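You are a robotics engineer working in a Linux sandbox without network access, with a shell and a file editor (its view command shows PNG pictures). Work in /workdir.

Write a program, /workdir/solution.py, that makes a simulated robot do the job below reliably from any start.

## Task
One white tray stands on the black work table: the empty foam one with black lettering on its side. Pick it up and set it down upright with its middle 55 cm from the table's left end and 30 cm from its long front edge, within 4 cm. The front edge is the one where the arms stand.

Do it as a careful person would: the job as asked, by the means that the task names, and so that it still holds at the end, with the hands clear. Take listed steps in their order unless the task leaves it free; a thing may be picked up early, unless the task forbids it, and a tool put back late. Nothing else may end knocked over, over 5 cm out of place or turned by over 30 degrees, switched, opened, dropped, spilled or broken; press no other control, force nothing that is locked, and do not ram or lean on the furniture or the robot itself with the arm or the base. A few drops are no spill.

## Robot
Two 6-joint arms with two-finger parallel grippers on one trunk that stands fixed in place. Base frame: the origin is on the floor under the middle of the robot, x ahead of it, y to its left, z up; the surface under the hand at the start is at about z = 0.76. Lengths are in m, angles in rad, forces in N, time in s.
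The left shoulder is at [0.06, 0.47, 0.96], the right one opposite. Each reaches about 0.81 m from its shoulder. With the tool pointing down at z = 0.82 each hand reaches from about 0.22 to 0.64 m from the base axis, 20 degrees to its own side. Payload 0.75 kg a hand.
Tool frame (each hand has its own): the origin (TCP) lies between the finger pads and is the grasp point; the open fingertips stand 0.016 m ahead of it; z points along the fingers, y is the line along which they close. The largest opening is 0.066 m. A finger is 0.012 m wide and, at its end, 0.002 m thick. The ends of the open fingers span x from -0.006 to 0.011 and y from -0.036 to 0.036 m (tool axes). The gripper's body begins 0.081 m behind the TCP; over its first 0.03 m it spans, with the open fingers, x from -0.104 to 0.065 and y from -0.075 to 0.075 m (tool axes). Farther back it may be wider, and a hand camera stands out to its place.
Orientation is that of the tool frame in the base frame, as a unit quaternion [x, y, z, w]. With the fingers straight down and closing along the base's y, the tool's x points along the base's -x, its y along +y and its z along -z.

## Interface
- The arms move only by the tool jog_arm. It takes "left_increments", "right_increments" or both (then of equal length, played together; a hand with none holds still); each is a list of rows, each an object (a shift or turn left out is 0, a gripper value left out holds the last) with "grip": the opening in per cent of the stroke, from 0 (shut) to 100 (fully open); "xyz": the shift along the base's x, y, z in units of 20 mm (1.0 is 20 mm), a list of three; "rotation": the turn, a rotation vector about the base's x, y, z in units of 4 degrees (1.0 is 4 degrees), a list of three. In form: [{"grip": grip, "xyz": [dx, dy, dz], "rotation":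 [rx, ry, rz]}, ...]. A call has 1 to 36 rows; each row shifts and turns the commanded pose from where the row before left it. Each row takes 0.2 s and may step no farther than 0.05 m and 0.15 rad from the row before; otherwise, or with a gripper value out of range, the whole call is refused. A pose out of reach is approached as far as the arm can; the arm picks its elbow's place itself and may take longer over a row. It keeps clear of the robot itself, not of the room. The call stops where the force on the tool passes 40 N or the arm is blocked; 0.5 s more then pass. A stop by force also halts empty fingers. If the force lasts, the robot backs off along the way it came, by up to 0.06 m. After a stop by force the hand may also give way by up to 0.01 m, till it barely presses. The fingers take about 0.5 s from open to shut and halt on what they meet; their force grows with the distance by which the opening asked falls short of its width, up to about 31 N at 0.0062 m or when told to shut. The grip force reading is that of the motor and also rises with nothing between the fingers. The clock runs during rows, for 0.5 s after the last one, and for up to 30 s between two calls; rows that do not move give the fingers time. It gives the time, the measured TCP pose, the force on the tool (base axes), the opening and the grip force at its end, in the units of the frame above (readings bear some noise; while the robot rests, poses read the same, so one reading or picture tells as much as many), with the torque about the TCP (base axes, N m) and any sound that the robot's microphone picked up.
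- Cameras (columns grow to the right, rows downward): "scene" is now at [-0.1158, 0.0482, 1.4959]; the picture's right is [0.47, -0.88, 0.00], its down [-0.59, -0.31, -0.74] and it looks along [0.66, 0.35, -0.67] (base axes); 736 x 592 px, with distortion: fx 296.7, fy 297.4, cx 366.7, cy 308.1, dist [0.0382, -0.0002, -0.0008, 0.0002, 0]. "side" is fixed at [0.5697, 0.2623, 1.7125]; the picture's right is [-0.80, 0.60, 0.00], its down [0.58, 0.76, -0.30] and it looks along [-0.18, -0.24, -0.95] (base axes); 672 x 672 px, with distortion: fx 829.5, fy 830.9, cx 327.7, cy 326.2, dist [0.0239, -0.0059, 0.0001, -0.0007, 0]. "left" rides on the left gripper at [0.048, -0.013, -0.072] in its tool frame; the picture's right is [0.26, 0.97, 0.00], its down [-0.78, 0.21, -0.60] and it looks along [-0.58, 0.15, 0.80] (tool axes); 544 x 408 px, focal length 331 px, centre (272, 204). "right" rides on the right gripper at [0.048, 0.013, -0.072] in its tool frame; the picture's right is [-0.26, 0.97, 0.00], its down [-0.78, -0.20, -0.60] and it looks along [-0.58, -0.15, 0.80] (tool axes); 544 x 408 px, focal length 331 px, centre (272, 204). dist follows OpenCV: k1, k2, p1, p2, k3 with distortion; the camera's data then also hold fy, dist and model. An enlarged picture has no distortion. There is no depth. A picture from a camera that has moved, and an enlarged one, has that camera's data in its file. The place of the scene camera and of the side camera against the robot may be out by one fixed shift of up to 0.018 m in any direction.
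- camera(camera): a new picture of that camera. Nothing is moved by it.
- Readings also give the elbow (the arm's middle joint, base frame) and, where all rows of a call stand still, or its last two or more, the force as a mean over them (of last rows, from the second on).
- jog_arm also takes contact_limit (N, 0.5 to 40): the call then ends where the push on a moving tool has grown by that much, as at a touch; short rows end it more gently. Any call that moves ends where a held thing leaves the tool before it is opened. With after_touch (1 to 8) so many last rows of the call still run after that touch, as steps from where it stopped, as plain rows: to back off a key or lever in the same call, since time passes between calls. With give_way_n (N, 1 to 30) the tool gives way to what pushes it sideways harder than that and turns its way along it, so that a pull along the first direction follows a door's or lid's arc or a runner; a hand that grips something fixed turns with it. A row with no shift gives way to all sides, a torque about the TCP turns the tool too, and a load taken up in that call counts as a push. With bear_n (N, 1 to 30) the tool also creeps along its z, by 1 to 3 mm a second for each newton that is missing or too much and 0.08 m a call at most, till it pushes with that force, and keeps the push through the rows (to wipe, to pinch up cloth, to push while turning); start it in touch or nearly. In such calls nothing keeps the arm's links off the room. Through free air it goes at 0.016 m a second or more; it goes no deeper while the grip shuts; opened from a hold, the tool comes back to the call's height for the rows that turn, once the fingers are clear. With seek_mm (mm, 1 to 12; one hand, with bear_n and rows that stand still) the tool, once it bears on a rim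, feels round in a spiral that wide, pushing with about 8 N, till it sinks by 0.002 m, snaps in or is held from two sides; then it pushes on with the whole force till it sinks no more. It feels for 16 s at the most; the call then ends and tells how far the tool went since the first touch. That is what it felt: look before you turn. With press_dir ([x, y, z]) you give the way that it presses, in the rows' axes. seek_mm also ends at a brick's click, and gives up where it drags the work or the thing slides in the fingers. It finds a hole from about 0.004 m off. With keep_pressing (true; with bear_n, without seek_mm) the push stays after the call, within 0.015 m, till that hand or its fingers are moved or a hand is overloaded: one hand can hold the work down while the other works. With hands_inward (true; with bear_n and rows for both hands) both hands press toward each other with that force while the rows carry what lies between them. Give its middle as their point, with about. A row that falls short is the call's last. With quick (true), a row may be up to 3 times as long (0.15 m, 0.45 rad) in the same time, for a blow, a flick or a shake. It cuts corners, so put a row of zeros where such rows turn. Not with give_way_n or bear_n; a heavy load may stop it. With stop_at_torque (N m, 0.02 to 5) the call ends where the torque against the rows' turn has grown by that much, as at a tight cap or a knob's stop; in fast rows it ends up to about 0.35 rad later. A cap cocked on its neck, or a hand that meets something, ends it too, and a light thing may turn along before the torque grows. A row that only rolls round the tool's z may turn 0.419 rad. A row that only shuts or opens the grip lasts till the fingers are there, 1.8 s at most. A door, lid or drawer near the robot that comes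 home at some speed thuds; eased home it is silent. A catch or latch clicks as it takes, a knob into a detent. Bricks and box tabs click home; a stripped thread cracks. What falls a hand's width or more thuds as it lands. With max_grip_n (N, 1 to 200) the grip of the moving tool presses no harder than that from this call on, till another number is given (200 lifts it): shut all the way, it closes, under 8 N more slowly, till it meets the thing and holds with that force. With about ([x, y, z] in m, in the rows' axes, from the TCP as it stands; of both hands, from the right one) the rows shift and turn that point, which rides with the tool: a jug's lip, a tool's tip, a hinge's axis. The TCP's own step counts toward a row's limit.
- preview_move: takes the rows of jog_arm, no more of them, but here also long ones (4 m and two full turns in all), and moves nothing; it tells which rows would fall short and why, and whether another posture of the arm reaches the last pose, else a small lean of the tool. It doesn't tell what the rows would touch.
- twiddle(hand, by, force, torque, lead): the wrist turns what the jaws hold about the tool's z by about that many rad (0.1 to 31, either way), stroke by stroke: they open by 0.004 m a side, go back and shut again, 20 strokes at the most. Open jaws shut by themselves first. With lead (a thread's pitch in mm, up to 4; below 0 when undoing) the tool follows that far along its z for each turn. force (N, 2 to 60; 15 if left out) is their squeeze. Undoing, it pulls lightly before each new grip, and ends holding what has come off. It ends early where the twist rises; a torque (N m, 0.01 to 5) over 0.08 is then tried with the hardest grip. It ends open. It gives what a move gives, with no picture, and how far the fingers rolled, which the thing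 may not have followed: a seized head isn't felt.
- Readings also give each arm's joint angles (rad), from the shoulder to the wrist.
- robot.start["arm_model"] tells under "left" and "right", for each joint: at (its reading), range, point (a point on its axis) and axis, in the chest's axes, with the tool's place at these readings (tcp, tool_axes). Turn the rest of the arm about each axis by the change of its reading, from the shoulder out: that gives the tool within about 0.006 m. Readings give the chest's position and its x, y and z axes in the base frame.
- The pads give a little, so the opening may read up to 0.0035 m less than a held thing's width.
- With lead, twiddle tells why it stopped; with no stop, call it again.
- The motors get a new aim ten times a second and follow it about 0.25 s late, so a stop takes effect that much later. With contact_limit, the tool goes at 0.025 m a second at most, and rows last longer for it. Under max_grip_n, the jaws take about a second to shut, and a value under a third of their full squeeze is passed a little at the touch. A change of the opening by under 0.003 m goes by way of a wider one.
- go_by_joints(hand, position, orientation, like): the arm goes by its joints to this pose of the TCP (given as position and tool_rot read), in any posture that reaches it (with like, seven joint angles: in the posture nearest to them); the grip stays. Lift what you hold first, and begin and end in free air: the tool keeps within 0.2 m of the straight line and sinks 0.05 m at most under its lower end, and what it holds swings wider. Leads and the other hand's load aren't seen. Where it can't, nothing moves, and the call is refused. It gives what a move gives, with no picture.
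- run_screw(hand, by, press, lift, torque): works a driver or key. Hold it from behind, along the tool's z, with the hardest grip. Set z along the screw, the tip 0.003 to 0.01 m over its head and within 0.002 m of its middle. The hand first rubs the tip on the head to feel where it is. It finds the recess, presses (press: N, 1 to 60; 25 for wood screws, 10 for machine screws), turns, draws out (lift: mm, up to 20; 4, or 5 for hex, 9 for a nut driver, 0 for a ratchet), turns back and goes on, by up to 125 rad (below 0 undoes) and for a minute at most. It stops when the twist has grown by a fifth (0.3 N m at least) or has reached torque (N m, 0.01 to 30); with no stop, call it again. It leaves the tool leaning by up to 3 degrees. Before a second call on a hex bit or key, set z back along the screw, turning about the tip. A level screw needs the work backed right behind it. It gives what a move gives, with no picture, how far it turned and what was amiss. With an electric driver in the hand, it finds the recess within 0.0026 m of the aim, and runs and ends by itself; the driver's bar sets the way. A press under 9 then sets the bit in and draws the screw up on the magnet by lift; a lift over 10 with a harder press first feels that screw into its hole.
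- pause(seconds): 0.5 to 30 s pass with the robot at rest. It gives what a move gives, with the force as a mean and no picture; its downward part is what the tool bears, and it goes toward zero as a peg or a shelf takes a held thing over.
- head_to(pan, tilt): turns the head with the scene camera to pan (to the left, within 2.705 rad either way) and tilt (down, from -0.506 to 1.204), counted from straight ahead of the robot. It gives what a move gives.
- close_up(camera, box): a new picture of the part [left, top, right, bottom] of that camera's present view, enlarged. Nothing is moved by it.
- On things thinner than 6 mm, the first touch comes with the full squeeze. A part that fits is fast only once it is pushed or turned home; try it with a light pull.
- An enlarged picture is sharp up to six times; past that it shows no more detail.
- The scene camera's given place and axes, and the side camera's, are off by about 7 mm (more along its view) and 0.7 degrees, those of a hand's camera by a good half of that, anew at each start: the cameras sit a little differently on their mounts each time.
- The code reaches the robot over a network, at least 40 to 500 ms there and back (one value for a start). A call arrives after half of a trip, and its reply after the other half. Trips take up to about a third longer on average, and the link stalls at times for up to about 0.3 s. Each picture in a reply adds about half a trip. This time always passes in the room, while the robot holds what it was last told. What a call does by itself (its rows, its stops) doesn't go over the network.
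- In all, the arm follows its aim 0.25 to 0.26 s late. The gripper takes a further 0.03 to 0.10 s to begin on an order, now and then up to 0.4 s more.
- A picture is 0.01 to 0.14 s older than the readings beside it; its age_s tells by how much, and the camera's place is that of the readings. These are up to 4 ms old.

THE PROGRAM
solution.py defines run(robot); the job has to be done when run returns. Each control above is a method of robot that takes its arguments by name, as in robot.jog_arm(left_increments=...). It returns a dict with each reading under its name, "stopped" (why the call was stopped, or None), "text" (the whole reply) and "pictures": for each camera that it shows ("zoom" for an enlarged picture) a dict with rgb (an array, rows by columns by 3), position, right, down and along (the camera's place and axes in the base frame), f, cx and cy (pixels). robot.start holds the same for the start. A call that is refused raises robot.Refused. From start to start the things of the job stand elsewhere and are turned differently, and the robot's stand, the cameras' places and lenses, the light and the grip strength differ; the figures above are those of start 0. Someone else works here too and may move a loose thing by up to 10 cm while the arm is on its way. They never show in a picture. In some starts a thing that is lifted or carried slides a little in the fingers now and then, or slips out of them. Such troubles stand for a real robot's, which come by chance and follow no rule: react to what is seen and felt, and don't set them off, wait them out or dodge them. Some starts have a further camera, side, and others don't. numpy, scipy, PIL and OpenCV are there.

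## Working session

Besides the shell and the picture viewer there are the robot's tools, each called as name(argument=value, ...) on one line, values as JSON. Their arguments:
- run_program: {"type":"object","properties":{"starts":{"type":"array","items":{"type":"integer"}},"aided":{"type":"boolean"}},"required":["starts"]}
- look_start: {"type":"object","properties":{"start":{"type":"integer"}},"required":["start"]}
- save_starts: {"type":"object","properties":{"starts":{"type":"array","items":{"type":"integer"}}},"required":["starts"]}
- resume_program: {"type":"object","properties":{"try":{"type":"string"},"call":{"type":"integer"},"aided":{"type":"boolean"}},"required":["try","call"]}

Start 0 reads:
clock: 0.0
left_position: [0.4324, 0.2439, 0.9932]
left_tool_rot: [0.0, 1.0, 0.003, -0.006]
left_force: [0.3, -0.1, -0.3]
left_moment: [0.02, 0.06, 0.01]
left_grip_width: 0.0661
left_finger_force: 0.0
left_joint angles: [0.545, 0.283, 0.0, 1.417, 0.002, 1.456, 0.543]
left_elbow: [0.18, 0.3971, 1.2311]
right_position: [0.3467, -0.0667, 0.9711]
right_tool_rot: [-0.002, 1.0, -0.004, -0.005]
right_force: [0.1, -0.6, -0.1]
right_moment: [0.01, -0.01, 0.02]
right_grip_width: 0.0661
right_finger_force: 0.1
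right_joint angles: [0.951, 0.51, 0.0, 1.134, 0.003, 1.511, 0.946]
right_elbow: [0.1751, -0.3091, 1.193]
chest position: [0.0, 0.0002, 0.9602]
chest axes: [[1.0, 0.0, 0.0], [0.0, 1.0, 0.0], [0.0, 0.0, 1.0]]
head pan, tilt: [0.487, 0.733]
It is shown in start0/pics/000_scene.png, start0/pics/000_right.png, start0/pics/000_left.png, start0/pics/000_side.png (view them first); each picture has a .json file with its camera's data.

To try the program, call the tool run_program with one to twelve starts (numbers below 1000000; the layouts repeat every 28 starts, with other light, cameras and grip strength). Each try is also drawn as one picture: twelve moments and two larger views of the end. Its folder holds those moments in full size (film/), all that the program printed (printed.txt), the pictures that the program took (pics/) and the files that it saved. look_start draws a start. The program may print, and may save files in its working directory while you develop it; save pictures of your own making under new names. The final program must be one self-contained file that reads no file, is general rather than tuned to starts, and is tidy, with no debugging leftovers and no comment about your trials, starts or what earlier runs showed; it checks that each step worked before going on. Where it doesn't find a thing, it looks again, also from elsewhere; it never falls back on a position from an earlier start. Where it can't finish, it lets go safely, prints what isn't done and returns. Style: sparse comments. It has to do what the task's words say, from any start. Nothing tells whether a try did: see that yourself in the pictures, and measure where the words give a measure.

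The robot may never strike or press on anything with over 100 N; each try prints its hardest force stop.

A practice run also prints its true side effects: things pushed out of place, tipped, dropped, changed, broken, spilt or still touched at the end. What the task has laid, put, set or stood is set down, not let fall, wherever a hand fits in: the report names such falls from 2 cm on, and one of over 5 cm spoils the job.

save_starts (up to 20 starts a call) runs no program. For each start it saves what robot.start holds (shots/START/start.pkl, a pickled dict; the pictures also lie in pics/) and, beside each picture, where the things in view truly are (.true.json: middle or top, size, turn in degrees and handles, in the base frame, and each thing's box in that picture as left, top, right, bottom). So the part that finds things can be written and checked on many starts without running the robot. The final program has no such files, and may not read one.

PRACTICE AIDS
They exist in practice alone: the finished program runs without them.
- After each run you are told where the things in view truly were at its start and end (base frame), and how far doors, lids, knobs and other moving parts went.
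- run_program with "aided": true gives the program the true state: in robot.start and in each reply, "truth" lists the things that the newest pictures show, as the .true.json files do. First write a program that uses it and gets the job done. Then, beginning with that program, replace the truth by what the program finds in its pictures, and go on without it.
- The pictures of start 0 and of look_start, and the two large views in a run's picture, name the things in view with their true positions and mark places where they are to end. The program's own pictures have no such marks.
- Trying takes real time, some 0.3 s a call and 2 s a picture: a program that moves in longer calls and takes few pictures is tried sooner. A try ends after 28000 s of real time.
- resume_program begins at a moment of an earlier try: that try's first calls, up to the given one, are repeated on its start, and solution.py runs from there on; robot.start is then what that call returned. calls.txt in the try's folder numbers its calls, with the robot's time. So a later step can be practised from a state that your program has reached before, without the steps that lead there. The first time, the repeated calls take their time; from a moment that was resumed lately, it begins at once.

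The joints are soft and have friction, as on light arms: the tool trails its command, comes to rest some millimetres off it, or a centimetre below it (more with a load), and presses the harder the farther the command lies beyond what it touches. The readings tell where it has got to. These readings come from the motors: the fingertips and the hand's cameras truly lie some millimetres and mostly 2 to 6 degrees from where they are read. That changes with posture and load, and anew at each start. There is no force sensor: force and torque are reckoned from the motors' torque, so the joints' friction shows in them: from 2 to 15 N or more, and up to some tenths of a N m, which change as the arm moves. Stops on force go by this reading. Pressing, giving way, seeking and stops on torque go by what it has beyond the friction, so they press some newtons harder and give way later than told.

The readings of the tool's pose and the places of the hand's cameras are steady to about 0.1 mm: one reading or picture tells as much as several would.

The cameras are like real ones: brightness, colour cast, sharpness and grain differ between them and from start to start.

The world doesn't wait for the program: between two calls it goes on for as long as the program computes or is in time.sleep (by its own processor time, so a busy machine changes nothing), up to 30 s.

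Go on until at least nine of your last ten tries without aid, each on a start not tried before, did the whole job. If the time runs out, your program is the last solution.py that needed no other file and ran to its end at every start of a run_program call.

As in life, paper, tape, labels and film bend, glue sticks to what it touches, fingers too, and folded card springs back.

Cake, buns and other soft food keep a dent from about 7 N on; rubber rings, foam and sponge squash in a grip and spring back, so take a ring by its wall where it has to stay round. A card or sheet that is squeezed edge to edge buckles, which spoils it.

```bash
cd /workdir; ls -laR . | head -50; for f in start0/pics/*.json; do echo $f; cat $f; echo; done
```

```text
.:
total 16
drwxr-xr-x  4 agent agent 4096 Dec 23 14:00 .
drwxr-xr-x 22 root  root  4096 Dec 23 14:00 ..
drwxr-xr-x  2 agent agent 4096 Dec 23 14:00 pics
drwxr-xr-x  3 agent agent 4096 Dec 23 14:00 start0

./pics:
total 8
drwxr-xr-x 2 agent agent 4096 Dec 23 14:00 .
drwxr-xr-x 4 agent agent 4096 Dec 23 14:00 ..

./start0:
total 12
drwxr-xr-x 3 agent agent 4096 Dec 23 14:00 .
drwxr-xr-x 4 agent agent 4096 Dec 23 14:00 ..
drwxr-xr-x 2 agent agent 4096 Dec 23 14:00 pics

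./start0/pics:
total 1704
drwxr-xr-x 2 agent agent   4096 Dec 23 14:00 .
drwxr-xr-x 3 agent agent   4096 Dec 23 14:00 ..
-rw-r--r-- 1 agent agent    197 Jan  1  1970 000_left.json
-rw-r--r-- 1 agent agent 257151 Jan  1  1970 000_left.png
-rw-r--r-- 1 agent agent    200 Jan  1  1970 000_right.json
-rw-r--r-- 1 agent agent 305664 Jan  1  1970 000_right.png
-rw-r--r-- 1 agent agent    278 Jan  1  1970 000_scene.json
-rw-r--r-- 1 agent agent 602112 Jan  1  1970 000_scene.png
-rw-r--r-- 1 agent agent    277 Jan  1  1970 000_side.json
-rw-r--r-- 1 agent agent 552016 Jan  1  1970 000_side.png
start0/pics/000_left.json
{"position": [0.3846, 0.2312, 1.0665], "right": [-0.2539, 0.9672, 0.0087], "down": [0.7828, 0.2002, 0.5892], "along": [0.5681, 0.1564, -0.808], "f": 331.4, "cx": 272.0, "cy": 204.0, "age_s": 0.038}
start0/pics/000_right.json
{"position": [0.2993, -0.052, 1.0452], "right": [0.2537, 0.9672, -0.0101], "down": [0.7814, -0.1988, 0.5915], "along": [0.5701, -0.1579, -0.8063], "f": 331.4, "cx": 272.0, "cy": 204.0, "age_s": 0.021}
start0/pics/000_scene.json
{"position": [-0.1158, 0.0482, 1.4959], "right": [0.4678, -0.8838, 0.0], "down": [-0.5911, -0.3128, -0.7435], "along": [0.6571, 0.3478, -0.6688], "f": 296.7, "cx": 366.7, "cy": 308.1, "fy": 297.4, "dist": [0.0382, -0.0002, -0.0008, 0.0002, 0], "model": "radial", "age_s": 0.045}
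start0/pics/000_side.json
{"position": [0.5697, 0.2623, 1.7125], "right": [-0.7965, 0.6046, 0.0], "down": [0.5759, 0.7586, -0.3047], "along": [-0.1842, -0.2427, -0.9525], "f": 829.5, "cx": 327.7, "cy": 326.2, "fy": 830.9, "dist": [0.0239, -0.0059, 0.0001, -0.0007, 0], "model": "radial", "age_s": 0.067}
```

View /workdir/start0/pics/000_scene.png

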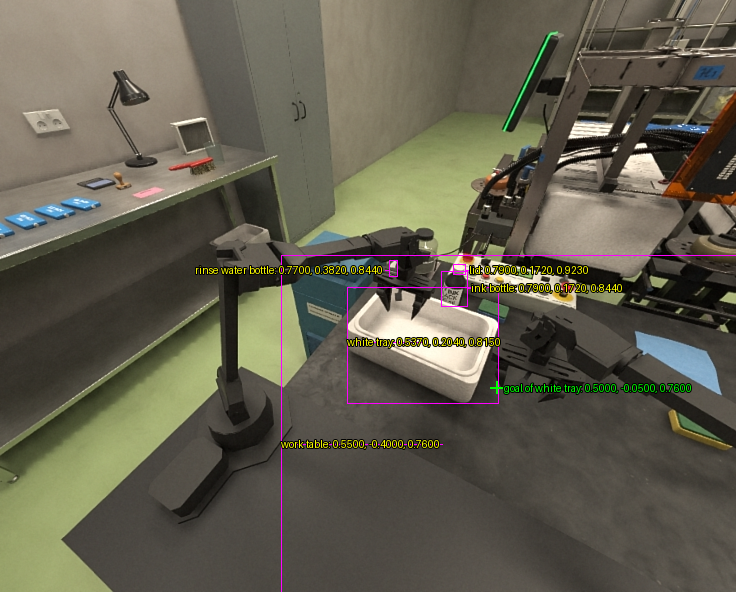

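View /workdir/start0/pics/000_right.png

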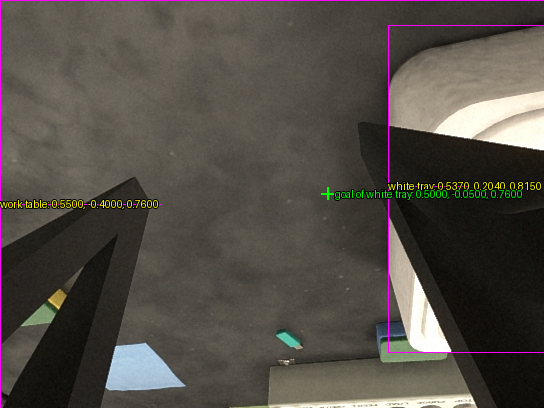

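View /workdir/start0/pics/000_left.png

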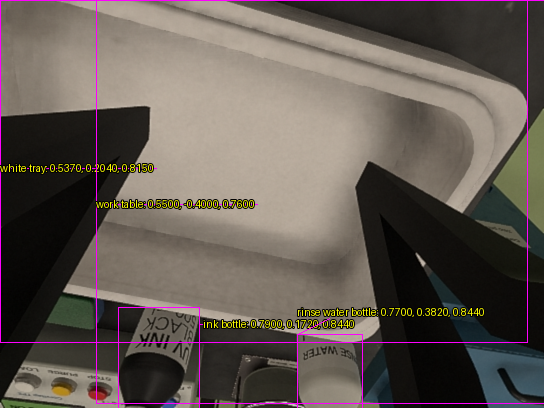

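View /workdir/start0/pics/000_side.png

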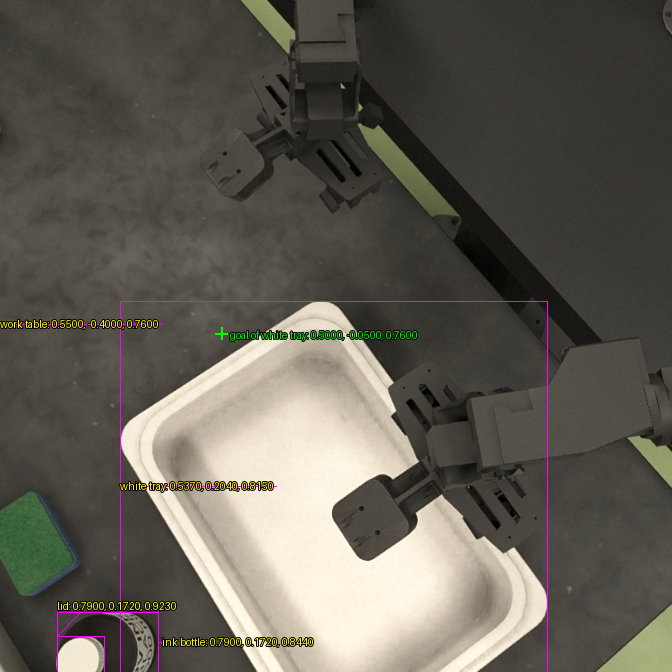

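save_starts(starts=[0,1,2,3,4,5,6,7,8,9,10,11,12,13,14,15,16,17,18,19])

```text
shots/0: start.pkl, pics/000_scene.true.json, pics/000_right.true.json, pics/000_left.true.json, pics/000_side.true.json
shots/1: start.pkl, pics/000_scene.true.json, pics/000_right.true.json, pics/000_left.true.json, pics/000_side.true.json
shots/2: start.pkl, pics/000_scene.true.json, pics/000_right.true.json, pics/000_left.true.json, pics/000_side.true.json
shots/3: start.pkl, pics/000_scene.true.json, pics/000_right.true.json, pics/000_left.true.json, pics/000_side.true.json
shots/4: start.pkl, pics/000_scene.true.json, pics/000_right.true.json, pics/000_left.true.json, pics/000_side.true.json
shots/5: start.pkl, pics/000_scene.true.json, pics/000_right.true.json, pics/000_left.true.json, pics/000_side.true.json
shots/6: start.pkl, pics/000_scene.true.json, pics/000_right.true.json, pics/000_left.true.json, pics/000_side.true.json
shots/7: start.pkl, pics/000_scene.true.json, pics/000_right.true.json, pics/000_left.true.json, pics/000_side.true.json
shots/8: start.pkl, pics/000_scene.true.json, pics/000_right.true.json, pics/000_left.true.json, pics/000_side.true.json
shots/9: start.pkl, pics/000_scene.true.json, pics/000_right.true.json, pics/000_left.true.json, pics/000_side.true.json
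shots/10: start.pkl, pics/000_scene.true.json, pics/000_right.true.json, pics/000_left.true.json, pics/000_side.true.json
shots/11: start.pkl, pics/000_scene.true.json, pics/000_right.true.json, pics/000_left.true.json, pics/000_side.true.json
shots/12: start.pkl, pics/000_scene.true.json, pics/000_right.true.json, pics/000_left.true.json, pics/000_side.true.json
shots/13: start.pkl, pics/000_scene.true.json, pics/000_right.true.json, pics/000_left.true.json, pics/000_side.true.json
shots/14: start.pkl, pics/000_scene.true.json, pics/000_right.true.json, pics/000_left.true.json, pics/000_side.true.json
shots/15: start.pkl, pics/000_scene.true.json, pics/000_right.true.json, pics/000_left.true.json, pics/000_side.true.json
shots/16: start.pkl, pics/000_scene.true.json, pics/000_right.true.json, pics/000_left.true.json, pics/000_side.true.json
shots/17: start.pkl, pics/000_scene.true.json, pics/000_right.true.json, pics/000_left.true.json, pics/000_side.true.json
shots/18: start.pkl, pics/000_scene.true.json, pics/000_right.true.json, pics/000_left.true.json, pics/000_side.true.json
shots/19: start.pkl, pics/000_scene.true.json, pics/000_right.true.json, pics/000_left.true.json, pics/000_side.true.json
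```

```bash
cd /workdir; ls -R shots | head -40; nproc; free -g; python3 -c "import cv2,scipy,numpy,sys;print(cv2.__version__,scipy.__version__,numpy.__version__,sys.version)"; pip list 2>/dev/null
```

```text
shots:
0
1
10
11
12
13
14
15
16
17
18
19
2
3
4
5
6
7
8
9

shots/0:
pics
start.pkl

shots/0/pics:
000_left.json
000_left.png
000_left.true.json
000_right.json
000_right.png
000_right.true.json
000_scene.json
000_scene.png
000_scene.true.json
000_side.json
000_side.png
000_side.true.json

2
               total        used        free      shared  buff/cache   available
Mem:               3           0           3           0           0           3
Swap:              0           0           0
4.12.0 1.16.1 2.3.5 3.13.15 (main, Aug  5 2026, 12:25:43) [GCC 15.3.0]
```

```bash
cd /workdir; cat shots/0/pics/000_scene.true.json; echo; python3 -c "
import pickle,json
d=pickle.load(open('shots/0/start.pkl','rb'))
for k,v in d.items():
    if k!='pictures': print(k,':',v)
for k,v in d['pictures'].items(): print(k,{a:(b if a!='rgb' else b.shape) for a,b in v.items()})
for s in range(20):
    d=pickle.load(open(f'shots/{s}/start.pkl','rb'))
    print(s,list(d['pictures']),d['left_position'],d['right_position'],d['head pan, tilt'],d['chest position'],d['pictures']['scene']['position'],d['pictures']['scene']['rgb'].shape,d['pictures']['scene']['f'])
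"
```

```text
{"time_s": 0.0, "things": [{"name": "white tray", "centre": [0.537, 0.204, 0.815], "size": [0.4, 0.275, 0.11], "yaw": 87.0, "tilt": 0, "foot_top_z": [0.76, 0.87], "box": [347, 287, 498, 403]}, {"name": "work table", "top": [0.55, -0.4, 0.76], "size": [1.4, 0.28], "yaw": -90.0, "box": [281, 255, 775, 635]}, {"name": "lid", "centre": [0.79, 0.172, 0.923], "size": [0.038, 0.038, 0.016], "yaw": -110.0, "tilt": 0, "foot_top_z": [0.915, 0.931], "box": [453, 264, 465, 274]}, {"name": "ink bottle", "centre": [0.79, 0.172, 0.844], "size": [0.074, 0.074, 0.168], "yaw": -110.0, "tilt": 0, "foot_top_z": [0.76, 0.928], "box": [441, 271, 467, 306]}, {"name": "rinse water bottle", "centre": [0.77, 0.382, 0.844], "size": [0.074, 0.074, 0.168], "yaw": -90.0, "tilt": 0, "foot_top_z": [0.76, 0.928], "box": [389, 260, 397, 276]}]}
stopped : None
text : clock: 0.0
left_position: [0.4324, 0.2439, 0.9932]
left_tool_rot: [0.0, 1.0, 0.003, -0.006]
left_force: [0.3, -0.1, -0.3]
left_moment: [0.02, 0.06, 0.01]
left_grip_width: 0.0661
left_finger_force: 0.0
left_joint angles: [0.545, 0.283, 0.0, 1.417, 0.002, 1.456, 0.543]
left_elbow: [0.18, 0.3971, 1.2311]
right_position: [0.3467, -0.0667, 0.9711]
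right_tool_rot: [-0.002, 1.0, -0.004, -0.005]
right_force: [0.1, -0.6, -0.1]
right_moment: [0.01, -0.01, 0.02]
right_grip_width: 0.0661
right_finger_force: 0.1
right_joint angles: [0.951, 0.51, 0.0, 1.134, 0.003, 1.511, 0.946]
right_elbow: [0.1751, -0.3091, 1.193]
chest position: [0.0, 0.0002, 0.9602]
chest axes: [[1.0, 0.0, 0.0], [0.0, 1.0, 0.0], [0.0, 0.0, 1.0]]
head pan, tilt: [0.487, 0.733]
clock : 0.0
left_position : [0.4324, 0.2439, 0.9932]
left_tool_rot : [0.0, 1.0, 0.003, -0.006]
left_force : [0.3, -0.1, -0.3]
left_moment : [0.02, 0.06, 0.01]
left_grip_width : 0.0661
left_finger_force : 0.0
left_joint angles : [0.545, 0.283, 0.0, 1.417, 0.002, 1.456, 0.543]
left_elbow : [0.18, 0.3971, 1.2311]
right_position : [0.3467, -0.0667, 0.9711]
right_tool_rot : [-0.002, 1.0, -0.004, -0.005]
right_force : [0.1, -0.6, -0.1]
right_moment : [0.01, -0.01, 0.02]
right_grip_width : 0.0661
right_finger_force : 0.1
right_joint angles : [0.951, 0.51, 0.0, 1.134, 0.003, 1.511, 0.946]
right_elbow : [0.1751, -0.3091, 1.193]
chest position : [0.0, 0.0002, 0.9602]
chest axes : [[1.0, 0.0, 0.0], [0.0, 1.0, 0.0], [0.0, 0.0, 1.0]]
head pan, tilt : [0.487, 0.733]
arm_model : {'left': {'at': [0.54472, 0.28274, 0.0, 1.41703, 0.00192, 1.45595, 0.5435], 'range': [[-3.05433, 3.05433], [-1.81514, 1.22173], [0.0, 0.0], [0.03491, 3.10669], [-3.05433, 3.05433], [-1.8326, 2.19911], [-3.05433, 3.05433]], 'point': [[0.06, 0.47, -0.048], [0.06, 0.47, 0.0], [0.06, 0.47, 0.0], [0.1805, 0.397, 0.2715], [0.3501, 0.2942, 0.2458], [0.4349, 0.2429, 0.2329], [0.4336, 0.2434, 0.1282]], 'axis': [[0.0, 0.0, -1.0], [0.5181, 0.8553, 0.0], [0.0, 0.0, 0.0], [0.5181, 0.8553, 0.0], [-0.8482, 0.5138, 0.1285], [0.5179, 0.8554, -0.0019], [0.013, -0.0056, 0.9999]], 'slides': [False, False, False, False, False, False, False],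 'tcp': [0.4324, 0.244, 0.0332], 'tool_axes': [[-0.9999, 0.0001, 0.0122], [0.0002, 1.0, 0.0056], [-0.0122, 0.0056, -0.9999]]}, 'right': {'at': [0.95155, 0.50946, 0.0, 1.13429, 0.00367, 1.51111, 0.94632], 'range': [[-3.05433, 3.05433], [-1.81514, 1.22173], [0.0, 0.0], [0.03491, 3.10669], [-3.05433, 3.05433], [-1.8326, 2.19911], [-3.05433, 3.05433]], 'point': [[0.06, -0.47, -0.0481], [0.06, -0.47, 0.0], [0.06, -0.47, 0.0], [0.1751, -0.3085, 0.2328], [0.2909, -0.1461, 0.2182], [0.3488, -0.0649, 0.2109], [0.3476, -0.0658, 0.1062]], 'axis': [[0.0, 0.0, 1.0], [-0.8143, 0.5804, 0.0], [0.0, 0.0, 0.0], [-0.8143, 0.5804, 0.0], [0.5789, 0.8122, -0.073], [-0.8142, 0.5806, 0.0037], [-0.0107, -0.0087, -0.9999]], 'slides': [False, False, False, False, False, False, False], 'tcp': [0.3467, -0.0666, 0.0112], 'tool_axes': [[-0.9999, -0.0043, 0.01], [-0.0043, 1.0, -0.0087], [-0.01, -0.0087, -0.9999]]}}
scene {'position': array([-0.1158,  0.0482,  1.4959]), 'right': array([ 0.4678, -0.8838,  0.    ]), 'down': array([-0.5911, -0.3128, -0.7435]), 'along': array([ 0.6571,  0.3478, -0.6688]), 'f': 296.7, 'cx': 366.7, 'cy': 308.1, 'fy': 297.4, 'dist': array([ 0.0382, -0.0002, -0.0008,  0.0002,  0.    ]), 'model': 'radial', 'age_s': 0.045, 'rgb': (592, 736, 3)}
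right {'position': array([ 0.2993, -0.052 ,  1.0452]), 'right': array([ 0.2537,  0.9672, -0.0101]), 'down': array([ 0.7814, -0.1988,  0.5915]), 'along': array([ 0.5701, -0.1579, -0.8063]), 'f': 331.4, 'cx': 272.0, 'cy': 204.0, 'age_s': 0.021, 'rgb': (408, 544, 3)}
left {'position': array([0.3846, 0.2312, 1.0665]), 'right': array([-0.2539,  0.9672,  0.0087]), 'down': array([0.7828, 0.2002, 0.5892]), 'along': array([ 0.5681,  0.1564, -0.808 ]), 'f': 331.4, 'cx': 272.0, 'cy': 204.0, 'age_s': 0.038, 'rgb': (408, 544, 3)}
side {'position': array([0.5697, 0.2623, 1.7125]), 'right': array([-0.7965,  0.6046,  0.    ]), 'down': array([ 0.5759,  0.7586, -0.3047]), 'along': array([-0.1842, -0.2427, -0.9525]), 'f': 829.5, 'cx': 327.7, 'cy': 326.2, 'fy': 830.9, 'dist': array([ 0.0239, -0.0059,  0.0001, -0.0007,  0.    ]), 'model': 'radial', 'age_s': 0.067, 'rgb': (672, 672, 3)}
0 ['scene', 'right', 'left', 'side'] [0.4324, 0.2439, 0.9932] [0.3467, -0.0667, 0.9711] [0.487, 0.733] [0.0, 0.0002, 0.9602] [-0.1158  0.0482  1.4959] (592, 736, 3) 296.7
1 ['scene', 'right', 'left', 'side'] [0.3289, 0.1328, 1.0357] [0.376, -0.1821, 0.9782] [-0.033, 0.876] [0.0001, 0.0, 0.9599] [-0.1134 -0.0031  1.4817] (592, 736, 3) 354.5
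2 ['scene', 'right', 'left', 'side'] [0.3267, 0.1357, 1.045] [0.3231, -0.1442, 1.0042] [0.36, 0.953] [-0.0001, 0.0, 0.9601] [-0.1249  0.0309  1.4748] (592, 736, 3) 388.0
3 ['scene', 'right', 'left', 'side'] [0.3341, 0.1171, 1.0243] [0.2721, -0.1008, 1.0702] [0.033, 0.791] [-0.0, -0.0, 0.9601] [-0.1076  0.0033  1.49  ] (592, 736, 3) 369.1
4 ['scene', 'right', 'left', 'side'] [0.3299, 0.1283, 1.0091] [0.3342, -0.1166, 0.9996] [0.202, 0.955] [0.0001, -0.0, 0.96] [-0.1213  0.0176  1.4746] (592, 736, 3) 331.1
5 ['scene', 'right', 'left', 'side'] [0.3778, 0.1779, 0.9885] [0.3353, -0.1151, 1.0505] [0.295, 0.742] [-0.0, 0.0001, 0.96] [-0.109   0.0298  1.4949] (592, 736, 3) 302.8
6 ['scene', 'right', 'left', 'side'] [0.327, 0.1354, 1.0121] [0.3146, -0.1618, 1.0769] [0.103, 0.82] [-0.0001, -0.0, 0.9599] [-0.1101  0.0102  1.487 ] (592, 736, 3) 286.8
7 ['scene', 'right', 'left', 'side'] [0.3246, 0.1411, 0.9974] [0.3231, -0.1443, 1.0525] [0.295, 0.819] [0.0, -0.0, 0.9601] [-0.1135  0.0283  1.4874] (592, 736, 3) 359.3
8 ['scene', 'right', 'left', 'side'] [0.3395, 0.704, 1.0618] [0.3231, -0.1446, 1.0225] [0.152, 0.833] [0.0001, 0.0002, 0.9601] [-0.1115  0.0146  1.4859] (592, 736, 3) 335.4
9 ['scene', 'right', 'left', 'side'] [0.2788, 0.0811, 1.0578] [0.3858, -0.2324, 0.9846] [-0.017, 0.946] [0.0002, 0.0001, 0.9599] [-0.1187 -0.0015  1.4755] (592, 736, 3) 297.1
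10 ['scene', 'right', 'left', 'side'] [0.3994, 0.1244, 0.9724] [0.4741, -0.3318, 0.9983] [0.007, 1.052] [-0.0001, 0.0, 0.96] [-1.2780e-01  5.0000e-04  1.4664e+00] (592, 736, 3) 278.8
11 ['scene', 'right', 'left', 'side'] [0.318, 0.1568, 1.0729] [0.3235, -0.1436, 1.0266] [0.213, 1.044] [-0.0001, -0.0001, 0.9599] [-0.1287  0.017   1.4672] (592, 736, 3) 364.6
12 ['scene', 'right', 'left', 'side'] [0.3155, 0.1619, 1.0472] [0.3386, -0.1043, 1.034] [0.218, 0.946] [-0.0001, -0.0002, 0.9602] [-0.1209  0.0192  1.4754] (592, 736, 3) 388.5
13 ['scene', 'right', 'left', 'side'] [0.3211, 0.7233, 1.0267] [0.2763, -0.0876, 1.0717] [0.246, 0.778] [0.0, 0.0001, 0.9602] [-0.1097  0.0244  1.4912] (592, 736, 3) 315.4
14 ['scene', 'right', 'left', 'side'] [0.2671, 0.114, 1.071] [0.2792, -0.0787, 1.0699] [0.389, 0.986] [0.0, 0.0001, 0.9601] [-0.1283  0.0323  1.4719] (592, 736, 3) 289.8
15 ['scene', 'right', 'left', 'side'] [0.3608, 0.212, 1.0287] [0.3745, -0.187, 1.016] [0.164, 0.932] [0.0002, -0.0001, 0.96] [-0.1188  0.0145  1.4766] (592, 736, 3) 369.8
16 ['scene', 'right', 'left', 'side'] [0.3303, 0.1285, 0.9886] [0.3778, -0.1798, 0.9763] [0.368, 0.81] [-0.0, -0.0001, 0.96] [-0.1154  0.0354  1.488 ] (592, 736, 3) 375.3
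17 ['scene', 'right', 'left', 'side'] [0.3264, 0.1369, 1.0032] [0.3074, -0.1765, 1.0629] [0.25, 0.679] [0.0, 0.0001, 0.9599] [-0.1042  0.0262  1.5014] (592, 736, 3) 279.8
18 ['scene', 'right', 'left', 'side'] [0.3291, 0.1306, 1.0019] [0.3187, -0.154, 1.0228] [0.34, 0.792] [0.0001, -0.0, 0.96] [-0.1133  0.0333  1.4898] (592, 736, 3) 363.1
19 ['scene', 'right', 'left', 'side'] [0.2731, 0.0987, 1.0652] [0.3369, -0.1085, 1.0406] [0.199, 0.845] [-0.0, -0.0001, 0.96] [-0.1132  0.019   1.4847] (592, 736, 3) 313.4
```

save_starts(starts=[20,21,22,23,24,25,26,27,28,29,30,31,32,33,34,35,36,37,38,39])

```text
shots/20: start.pkl, pics/000_scene.true.json, pics/000_right.true.json, pics/000_left.true.json, pics/000_side.true.json
shots/21: start.pkl, pics/000_scene.true.json, pics/000_right.true.json, pics/000_left.true.json, pics/000_side.true.json
shots/22: start.pkl, pics/000_scene.true.json, pics/000_right.true.json, pics/000_left.true.json, pics/000_side.true.json
shots/23: start.pkl, pics/000_scene.true.json, pics/000_right.true.json, pics/000_left.true.json, pics/000_side.true.json
shots/24: start.pkl, pics/000_scene.true.json, pics/000_right.true.json, pics/000_left.true.json, pics/000_side.true.json
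shots/25: start.pkl, pics/000_scene.true.json, pics/000_right.true.json, pics/000_left.true.json, pics/000_side.true.json
shots/26: start.pkl, pics/000_scene.true.json, pics/000_right.true.json, pics/000_left.true.json, pics/000_side.true.json
shots/27: start.pkl, pics/000_scene.true.json, pics/000_right.true.json, pics/000_left.true.json, pics/000_side.true.json
shots/28: start.pkl, pics/000_scene.true.json, pics/000_right.true.json, pics/000_left.true.json, pics/000_side.true.json
shots/29: start.pkl, pics/000_scene.true.json, pics/000_right.true.json, pics/000_left.true.json, pics/000_side.true.json
shots/30: start.pkl, pics/000_scene.true.json, pics/000_right.true.json, pics/000_left.true.json, pics/000_side.true.json
shots/31: start.pkl, pics/000_scene.true.json, pics/000_right.true.json, pics/000_left.true.json, pics/000_side.true.json
shots/32: start.pkl, pics/000_scene.true.json, pics/000_right.true.json, pics/000_left.true.json, pics/000_side.true.json
shots/33: start.pkl, pics/000_scene.true.json, pics/000_right.true.json, pics/000_left.true.json, pics/000_side.true.json
shots/34: start.pkl, pics/000_scene.true.json, pics/000_right.true.json, pics/000_left.true.json, pics/000_side.true.json
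shots/35: start.pkl, pics/000_scene.true.json, pics/000_right.true.json, pics/000_left.true.json, pics/000_side.true.json
shots/36: start.pkl, pics/000_scene.true.json, pics/000_right.true.json, pics/000_left.true.json, pics/000_side.true.json
shots/37: start.pkl, pics/000_scene.true.json, pics/000_right.true.json, pics/000_left.true.json, pics/000_side.true.json
shots/38: start.pkl, pics/000_scene.true.json, pics/000_right.true.json, pics/000_left.true.json, pics/000_side.true.json
shots/39: start.pkl, pics/000_scene.true.json, pics/000_right.true.json, pics/000_left.true.json, pics/000_side.true.json
```

```bash
cd /workdir; cat > truth.py <<'E'
import json,glob,pickle
def things(s):
    out={}
    for f in sorted(glob.glob(f'shots/{s}/pics/*.true.json')):
        for t in json.load(open(f))['things']:
            out[t['name']]=t
    return out
def start(s): return pickle.load(open(f'shots/{s}/start.pkl','rb'))
E
python3 -c "
from truth import *
for s in range(40):
    t=things(s); a=t['white tray']; b=t['work table']
    print(s,a['centre'],a['size'],a['yaw'],'|',b['top'],b['size'],b['yaw'],'|',[(k,v.get('centre',v.get('top'))[:2]) for k,v in t.items() if k not in('white tray','work table','lid')])
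"
python3 -c "
from PIL import Image
for k in range(0,36,6):
    im=Image.new('RGB',(736*3,592*2))
    for i in range(6):
        im.paste(Image.open(f'shots/{k+i}/pics/000_scene.png'),(736*(i%3),592*(i//3)))
    im.save(f'pics/m{k}.jpg',quality=90)
"
```

```text
0 [0.537, 0.204, 0.815] [0.4, 0.275, 0.11] 87.0 | [0.55, -0.4, 0.76] [1.4, 0.28] -90.0 | [('ink bottle', [0.79, 0.172]), ('rinse water bottle', [0.77, 0.382])]
1 [0.458, 0.105, 0.815] [0.4, 0.275, 0.11] 171.0 | [0.55, -0.5, 0.76] [1.4, 0.28] -90.0 | []
2 [0.509, 0.172, 0.815] [0.4, 0.275, 0.11] 96.0 | [0.6, -0.5, 0.76] [1.4, 0.28] -90.0 | []
3 [0.507, 0.135, 0.815] [0.4, 0.275, 0.11] -72.0 | [0.55, -0.5, 0.76] [1.4, 0.28] -90.0 | []
4 [0.481, 0.183, 0.815] [0.4, 0.275, 0.11] 101.0 | [0.55, -0.5, 0.76] [1.4, 0.28] -90.0 | []
5 [0.406, 0.176, 0.815] [0.4, 0.275, 0.11] 88.0 | [0.55, -0.5, 0.76] [1.4, 0.28] -90.0 | [('rinse water bottle', [0.743, 0.25]), ('ink bottle', [0.763, 0.04])]
6 [0.465, 0.099, 0.815] [0.4, 0.275, 0.11] -86.0 | [0.6, -0.55, 0.76] [1.4, 0.28] -90.0 | []
7 [0.427, 0.084, 0.815] [0.4, 0.275, 0.11] -86.0 | [0.55, -0.5, 0.76] [1.4, 0.28] -90.0 | []
8 [0.536, 0.096, 0.815] [0.4, 0.275, 0.11] -77.0 | [0.55, -0.5, 0.76] [1.4, 0.28] -90.0 | []
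9 [0.567, -0.004, 0.815] [0.4, 0.275, 0.11] 0.0 | [0.6, -0.5, 0.76] [1.4, 0.28] -90.0 | []
10 [0.471, 0.08, 0.815] [0.4, 0.275, 0.11] -90.0 | [0.6, -0.55, 0.76] [1.4, 0.28] -90.0 | [('rinse water bottle', [0.791, 0.2]), ('sponge', [0.65, -0.65]), ('memory stick', [0.843, -0.31])]
11 [0.434, 0.198, 0.815] [0.4, 0.275, 0.11] 131.0 | [0.55, -0.5, 0.76] [1.4, 0.28] -90.0 | []
12 [0.451, 0.089, 0.815] [0.4, 0.275, 0.11] 178.0 | [0.55, -0.4, 0.76] [1.4, 0.28] -90.0 | []
13 [0.599, 0.177, 0.815] [0.4, 0.275, 0.11] 99.0 | [0.6, -0.5, 0.76] [1.4, 0.28] -90.0 | []
14 [0.43, 0.182, 0.815] [0.4, 0.275, 0.11] 163.0 | [0.55, -0.5, 0.76] [1.4, 0.28] -90.0 | []
15 [0.423, 0.087, 0.815] [0.4, 0.275, 0.11] -16.0 | [0.55, -0.4, 0.76] [1.4, 0.28] -90.0 | []
16 [0.401, 0.175, 0.815] [0.4, 0.275, 0.11] -81.0 | [0.55, -0.5, 0.76] [1.4, 0.28] -90.0 | []
17 [0.524, 0.124, 0.815] [0.4, 0.275, 0.11] -108.0 | [0.55, -0.55, 0.76] [1.4, 0.28] -90.0 | []
18 [0.465, 0.145, 0.815] [0.4, 0.275, 0.11] -6.0 | [0.55, -0.5, 0.76] [1.4, 0.28] -90.0 | []
19 [0.433, 0.159, 0.815] [0.4, 0.275, 0.11] -79.0 | [0.55, -0.5, 0.76] [1.4, 0.28] -90.0 | []
20 [0.424, 0.087, 0.815] [0.4, 0.275, 0.11] 100.0 | [0.55, -0.5, 0.76] [1.4, 0.28] -90.0 | []
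21 [0.441, 0.145, 0.815] [0.4, 0.275, 0.11] 82.0 | [0.55, -0.55, 0.76] [1.4, 0.28] -90.0 | []
22 [0.482, 0.128, 0.815] [0.4, 0.275, 0.11] -179.0 | [0.6, -0.5, 0.76] [1.4, 0.28] -90.0 | []
23 [0.467, 0.125, 0.815] [0.4, 0.275, 0.11] 49.0 | [0.55, -0.5, 0.76] [1.4, 0.28] -90.0 | []
24 [0.414, 0.202, 0.815] [0.4, 0.275, 0.11] 97.0 | [0.55, -0.5, 0.76] [1.4, 0.28] -90.0 | [('rinse water bottle', [0.77, 0.211])]
25 [0.416, 0.082, 0.815] [0.4, 0.275, 0.11] 17.0 | [0.55, -0.55, 0.76] [1.4, 0.28] -90.0 | []
26 [0.522, 0.158, 0.815] [0.4, 0.275, 0.11] 100.0 | [0.55, -0.5, 0.76] [1.4, 0.28] -90.0 | []
27 [0.472, 0.117, 0.815] [0.4, 0.275, 0.11] 68.0 | [0.55, -0.5, 0.76] [1.4, 0.28] -90.0 | []
28 [0.537, 0.204, 0.815] [0.4, 0.275, 0.11] 87.0 | [0.55, -0.4, 0.76] [1.4, 0.28] -90.0 | [('rinse water bottle', [0.77, 0.382]), ('ink bottle', [0.79, 0.172])]
29 [0.458, 0.105, 0.815] [0.4, 0.275, 0.11] 171.0 | [0.55, -0.5, 0.76] [1.4, 0.28] -90.0 | []
30 [0.509, 0.172, 0.815] [0.4, 0.275, 0.11] 96.0 | [0.6, -0.5, 0.76] [1.4, 0.28] -90.0 | []
31 [0.507, 0.135, 0.815] [0.4, 0.275, 0.11] -72.0 | [0.55, -0.5, 0.76] [1.4, 0.28] -90.0 | []
32 [0.481, 0.183, 0.815] [0.4, 0.275, 0.11] 101.0 | [0.55, -0.5, 0.76] [1.4, 0.28] -90.0 | [('ink bottle', [0.79, 0.099]), ('rinse water bottle', [0.77, 0.309])]
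33 [0.406, 0.176, 0.815] [0.4, 0.275, 0.11] 88.0 | [0.55, -0.5, 0.76] [1.4, 0.28] -90.0 | []
34 [0.465, 0.099, 0.815] [0.4, 0.275, 0.11] -86.0 | [0.6, -0.55, 0.76] [1.4, 0.28] -90.0 | []
35 [0.427, 0.084, 0.815] [0.4, 0.275, 0.11] -86.0 | [0.55, -0.5, 0.76] [1.4, 0.28] -90.0 | []
36 [0.536, 0.096, 0.815] [0.4, 0.275, 0.11] -77.0 | [0.55, -0.5, 0.76] [1.4, 0.28] -90.0 | [('rinse water bottle', [0.77, 0.304]), ('ink bottle', [0.79, 0.094])]
37 [0.567, -0.004, 0.815] [0.4, 0.275, 0.11] 0.0 | [0.6, -0.5, 0.76] [1.4, 0.28] -90.0 | []
38 [0.471, 0.08, 0.815] [0.4, 0.275, 0.11] -90.0 | [0.6, -0.55, 0.76] [1.4, 0.28] -90.0 | []
39 [0.434, 0.198, 0.815] [0.4, 0.275, 0.11] 131.0 | [0.55, -0.5, 0.76] [1.4, 0.28] -90.0 | []
```

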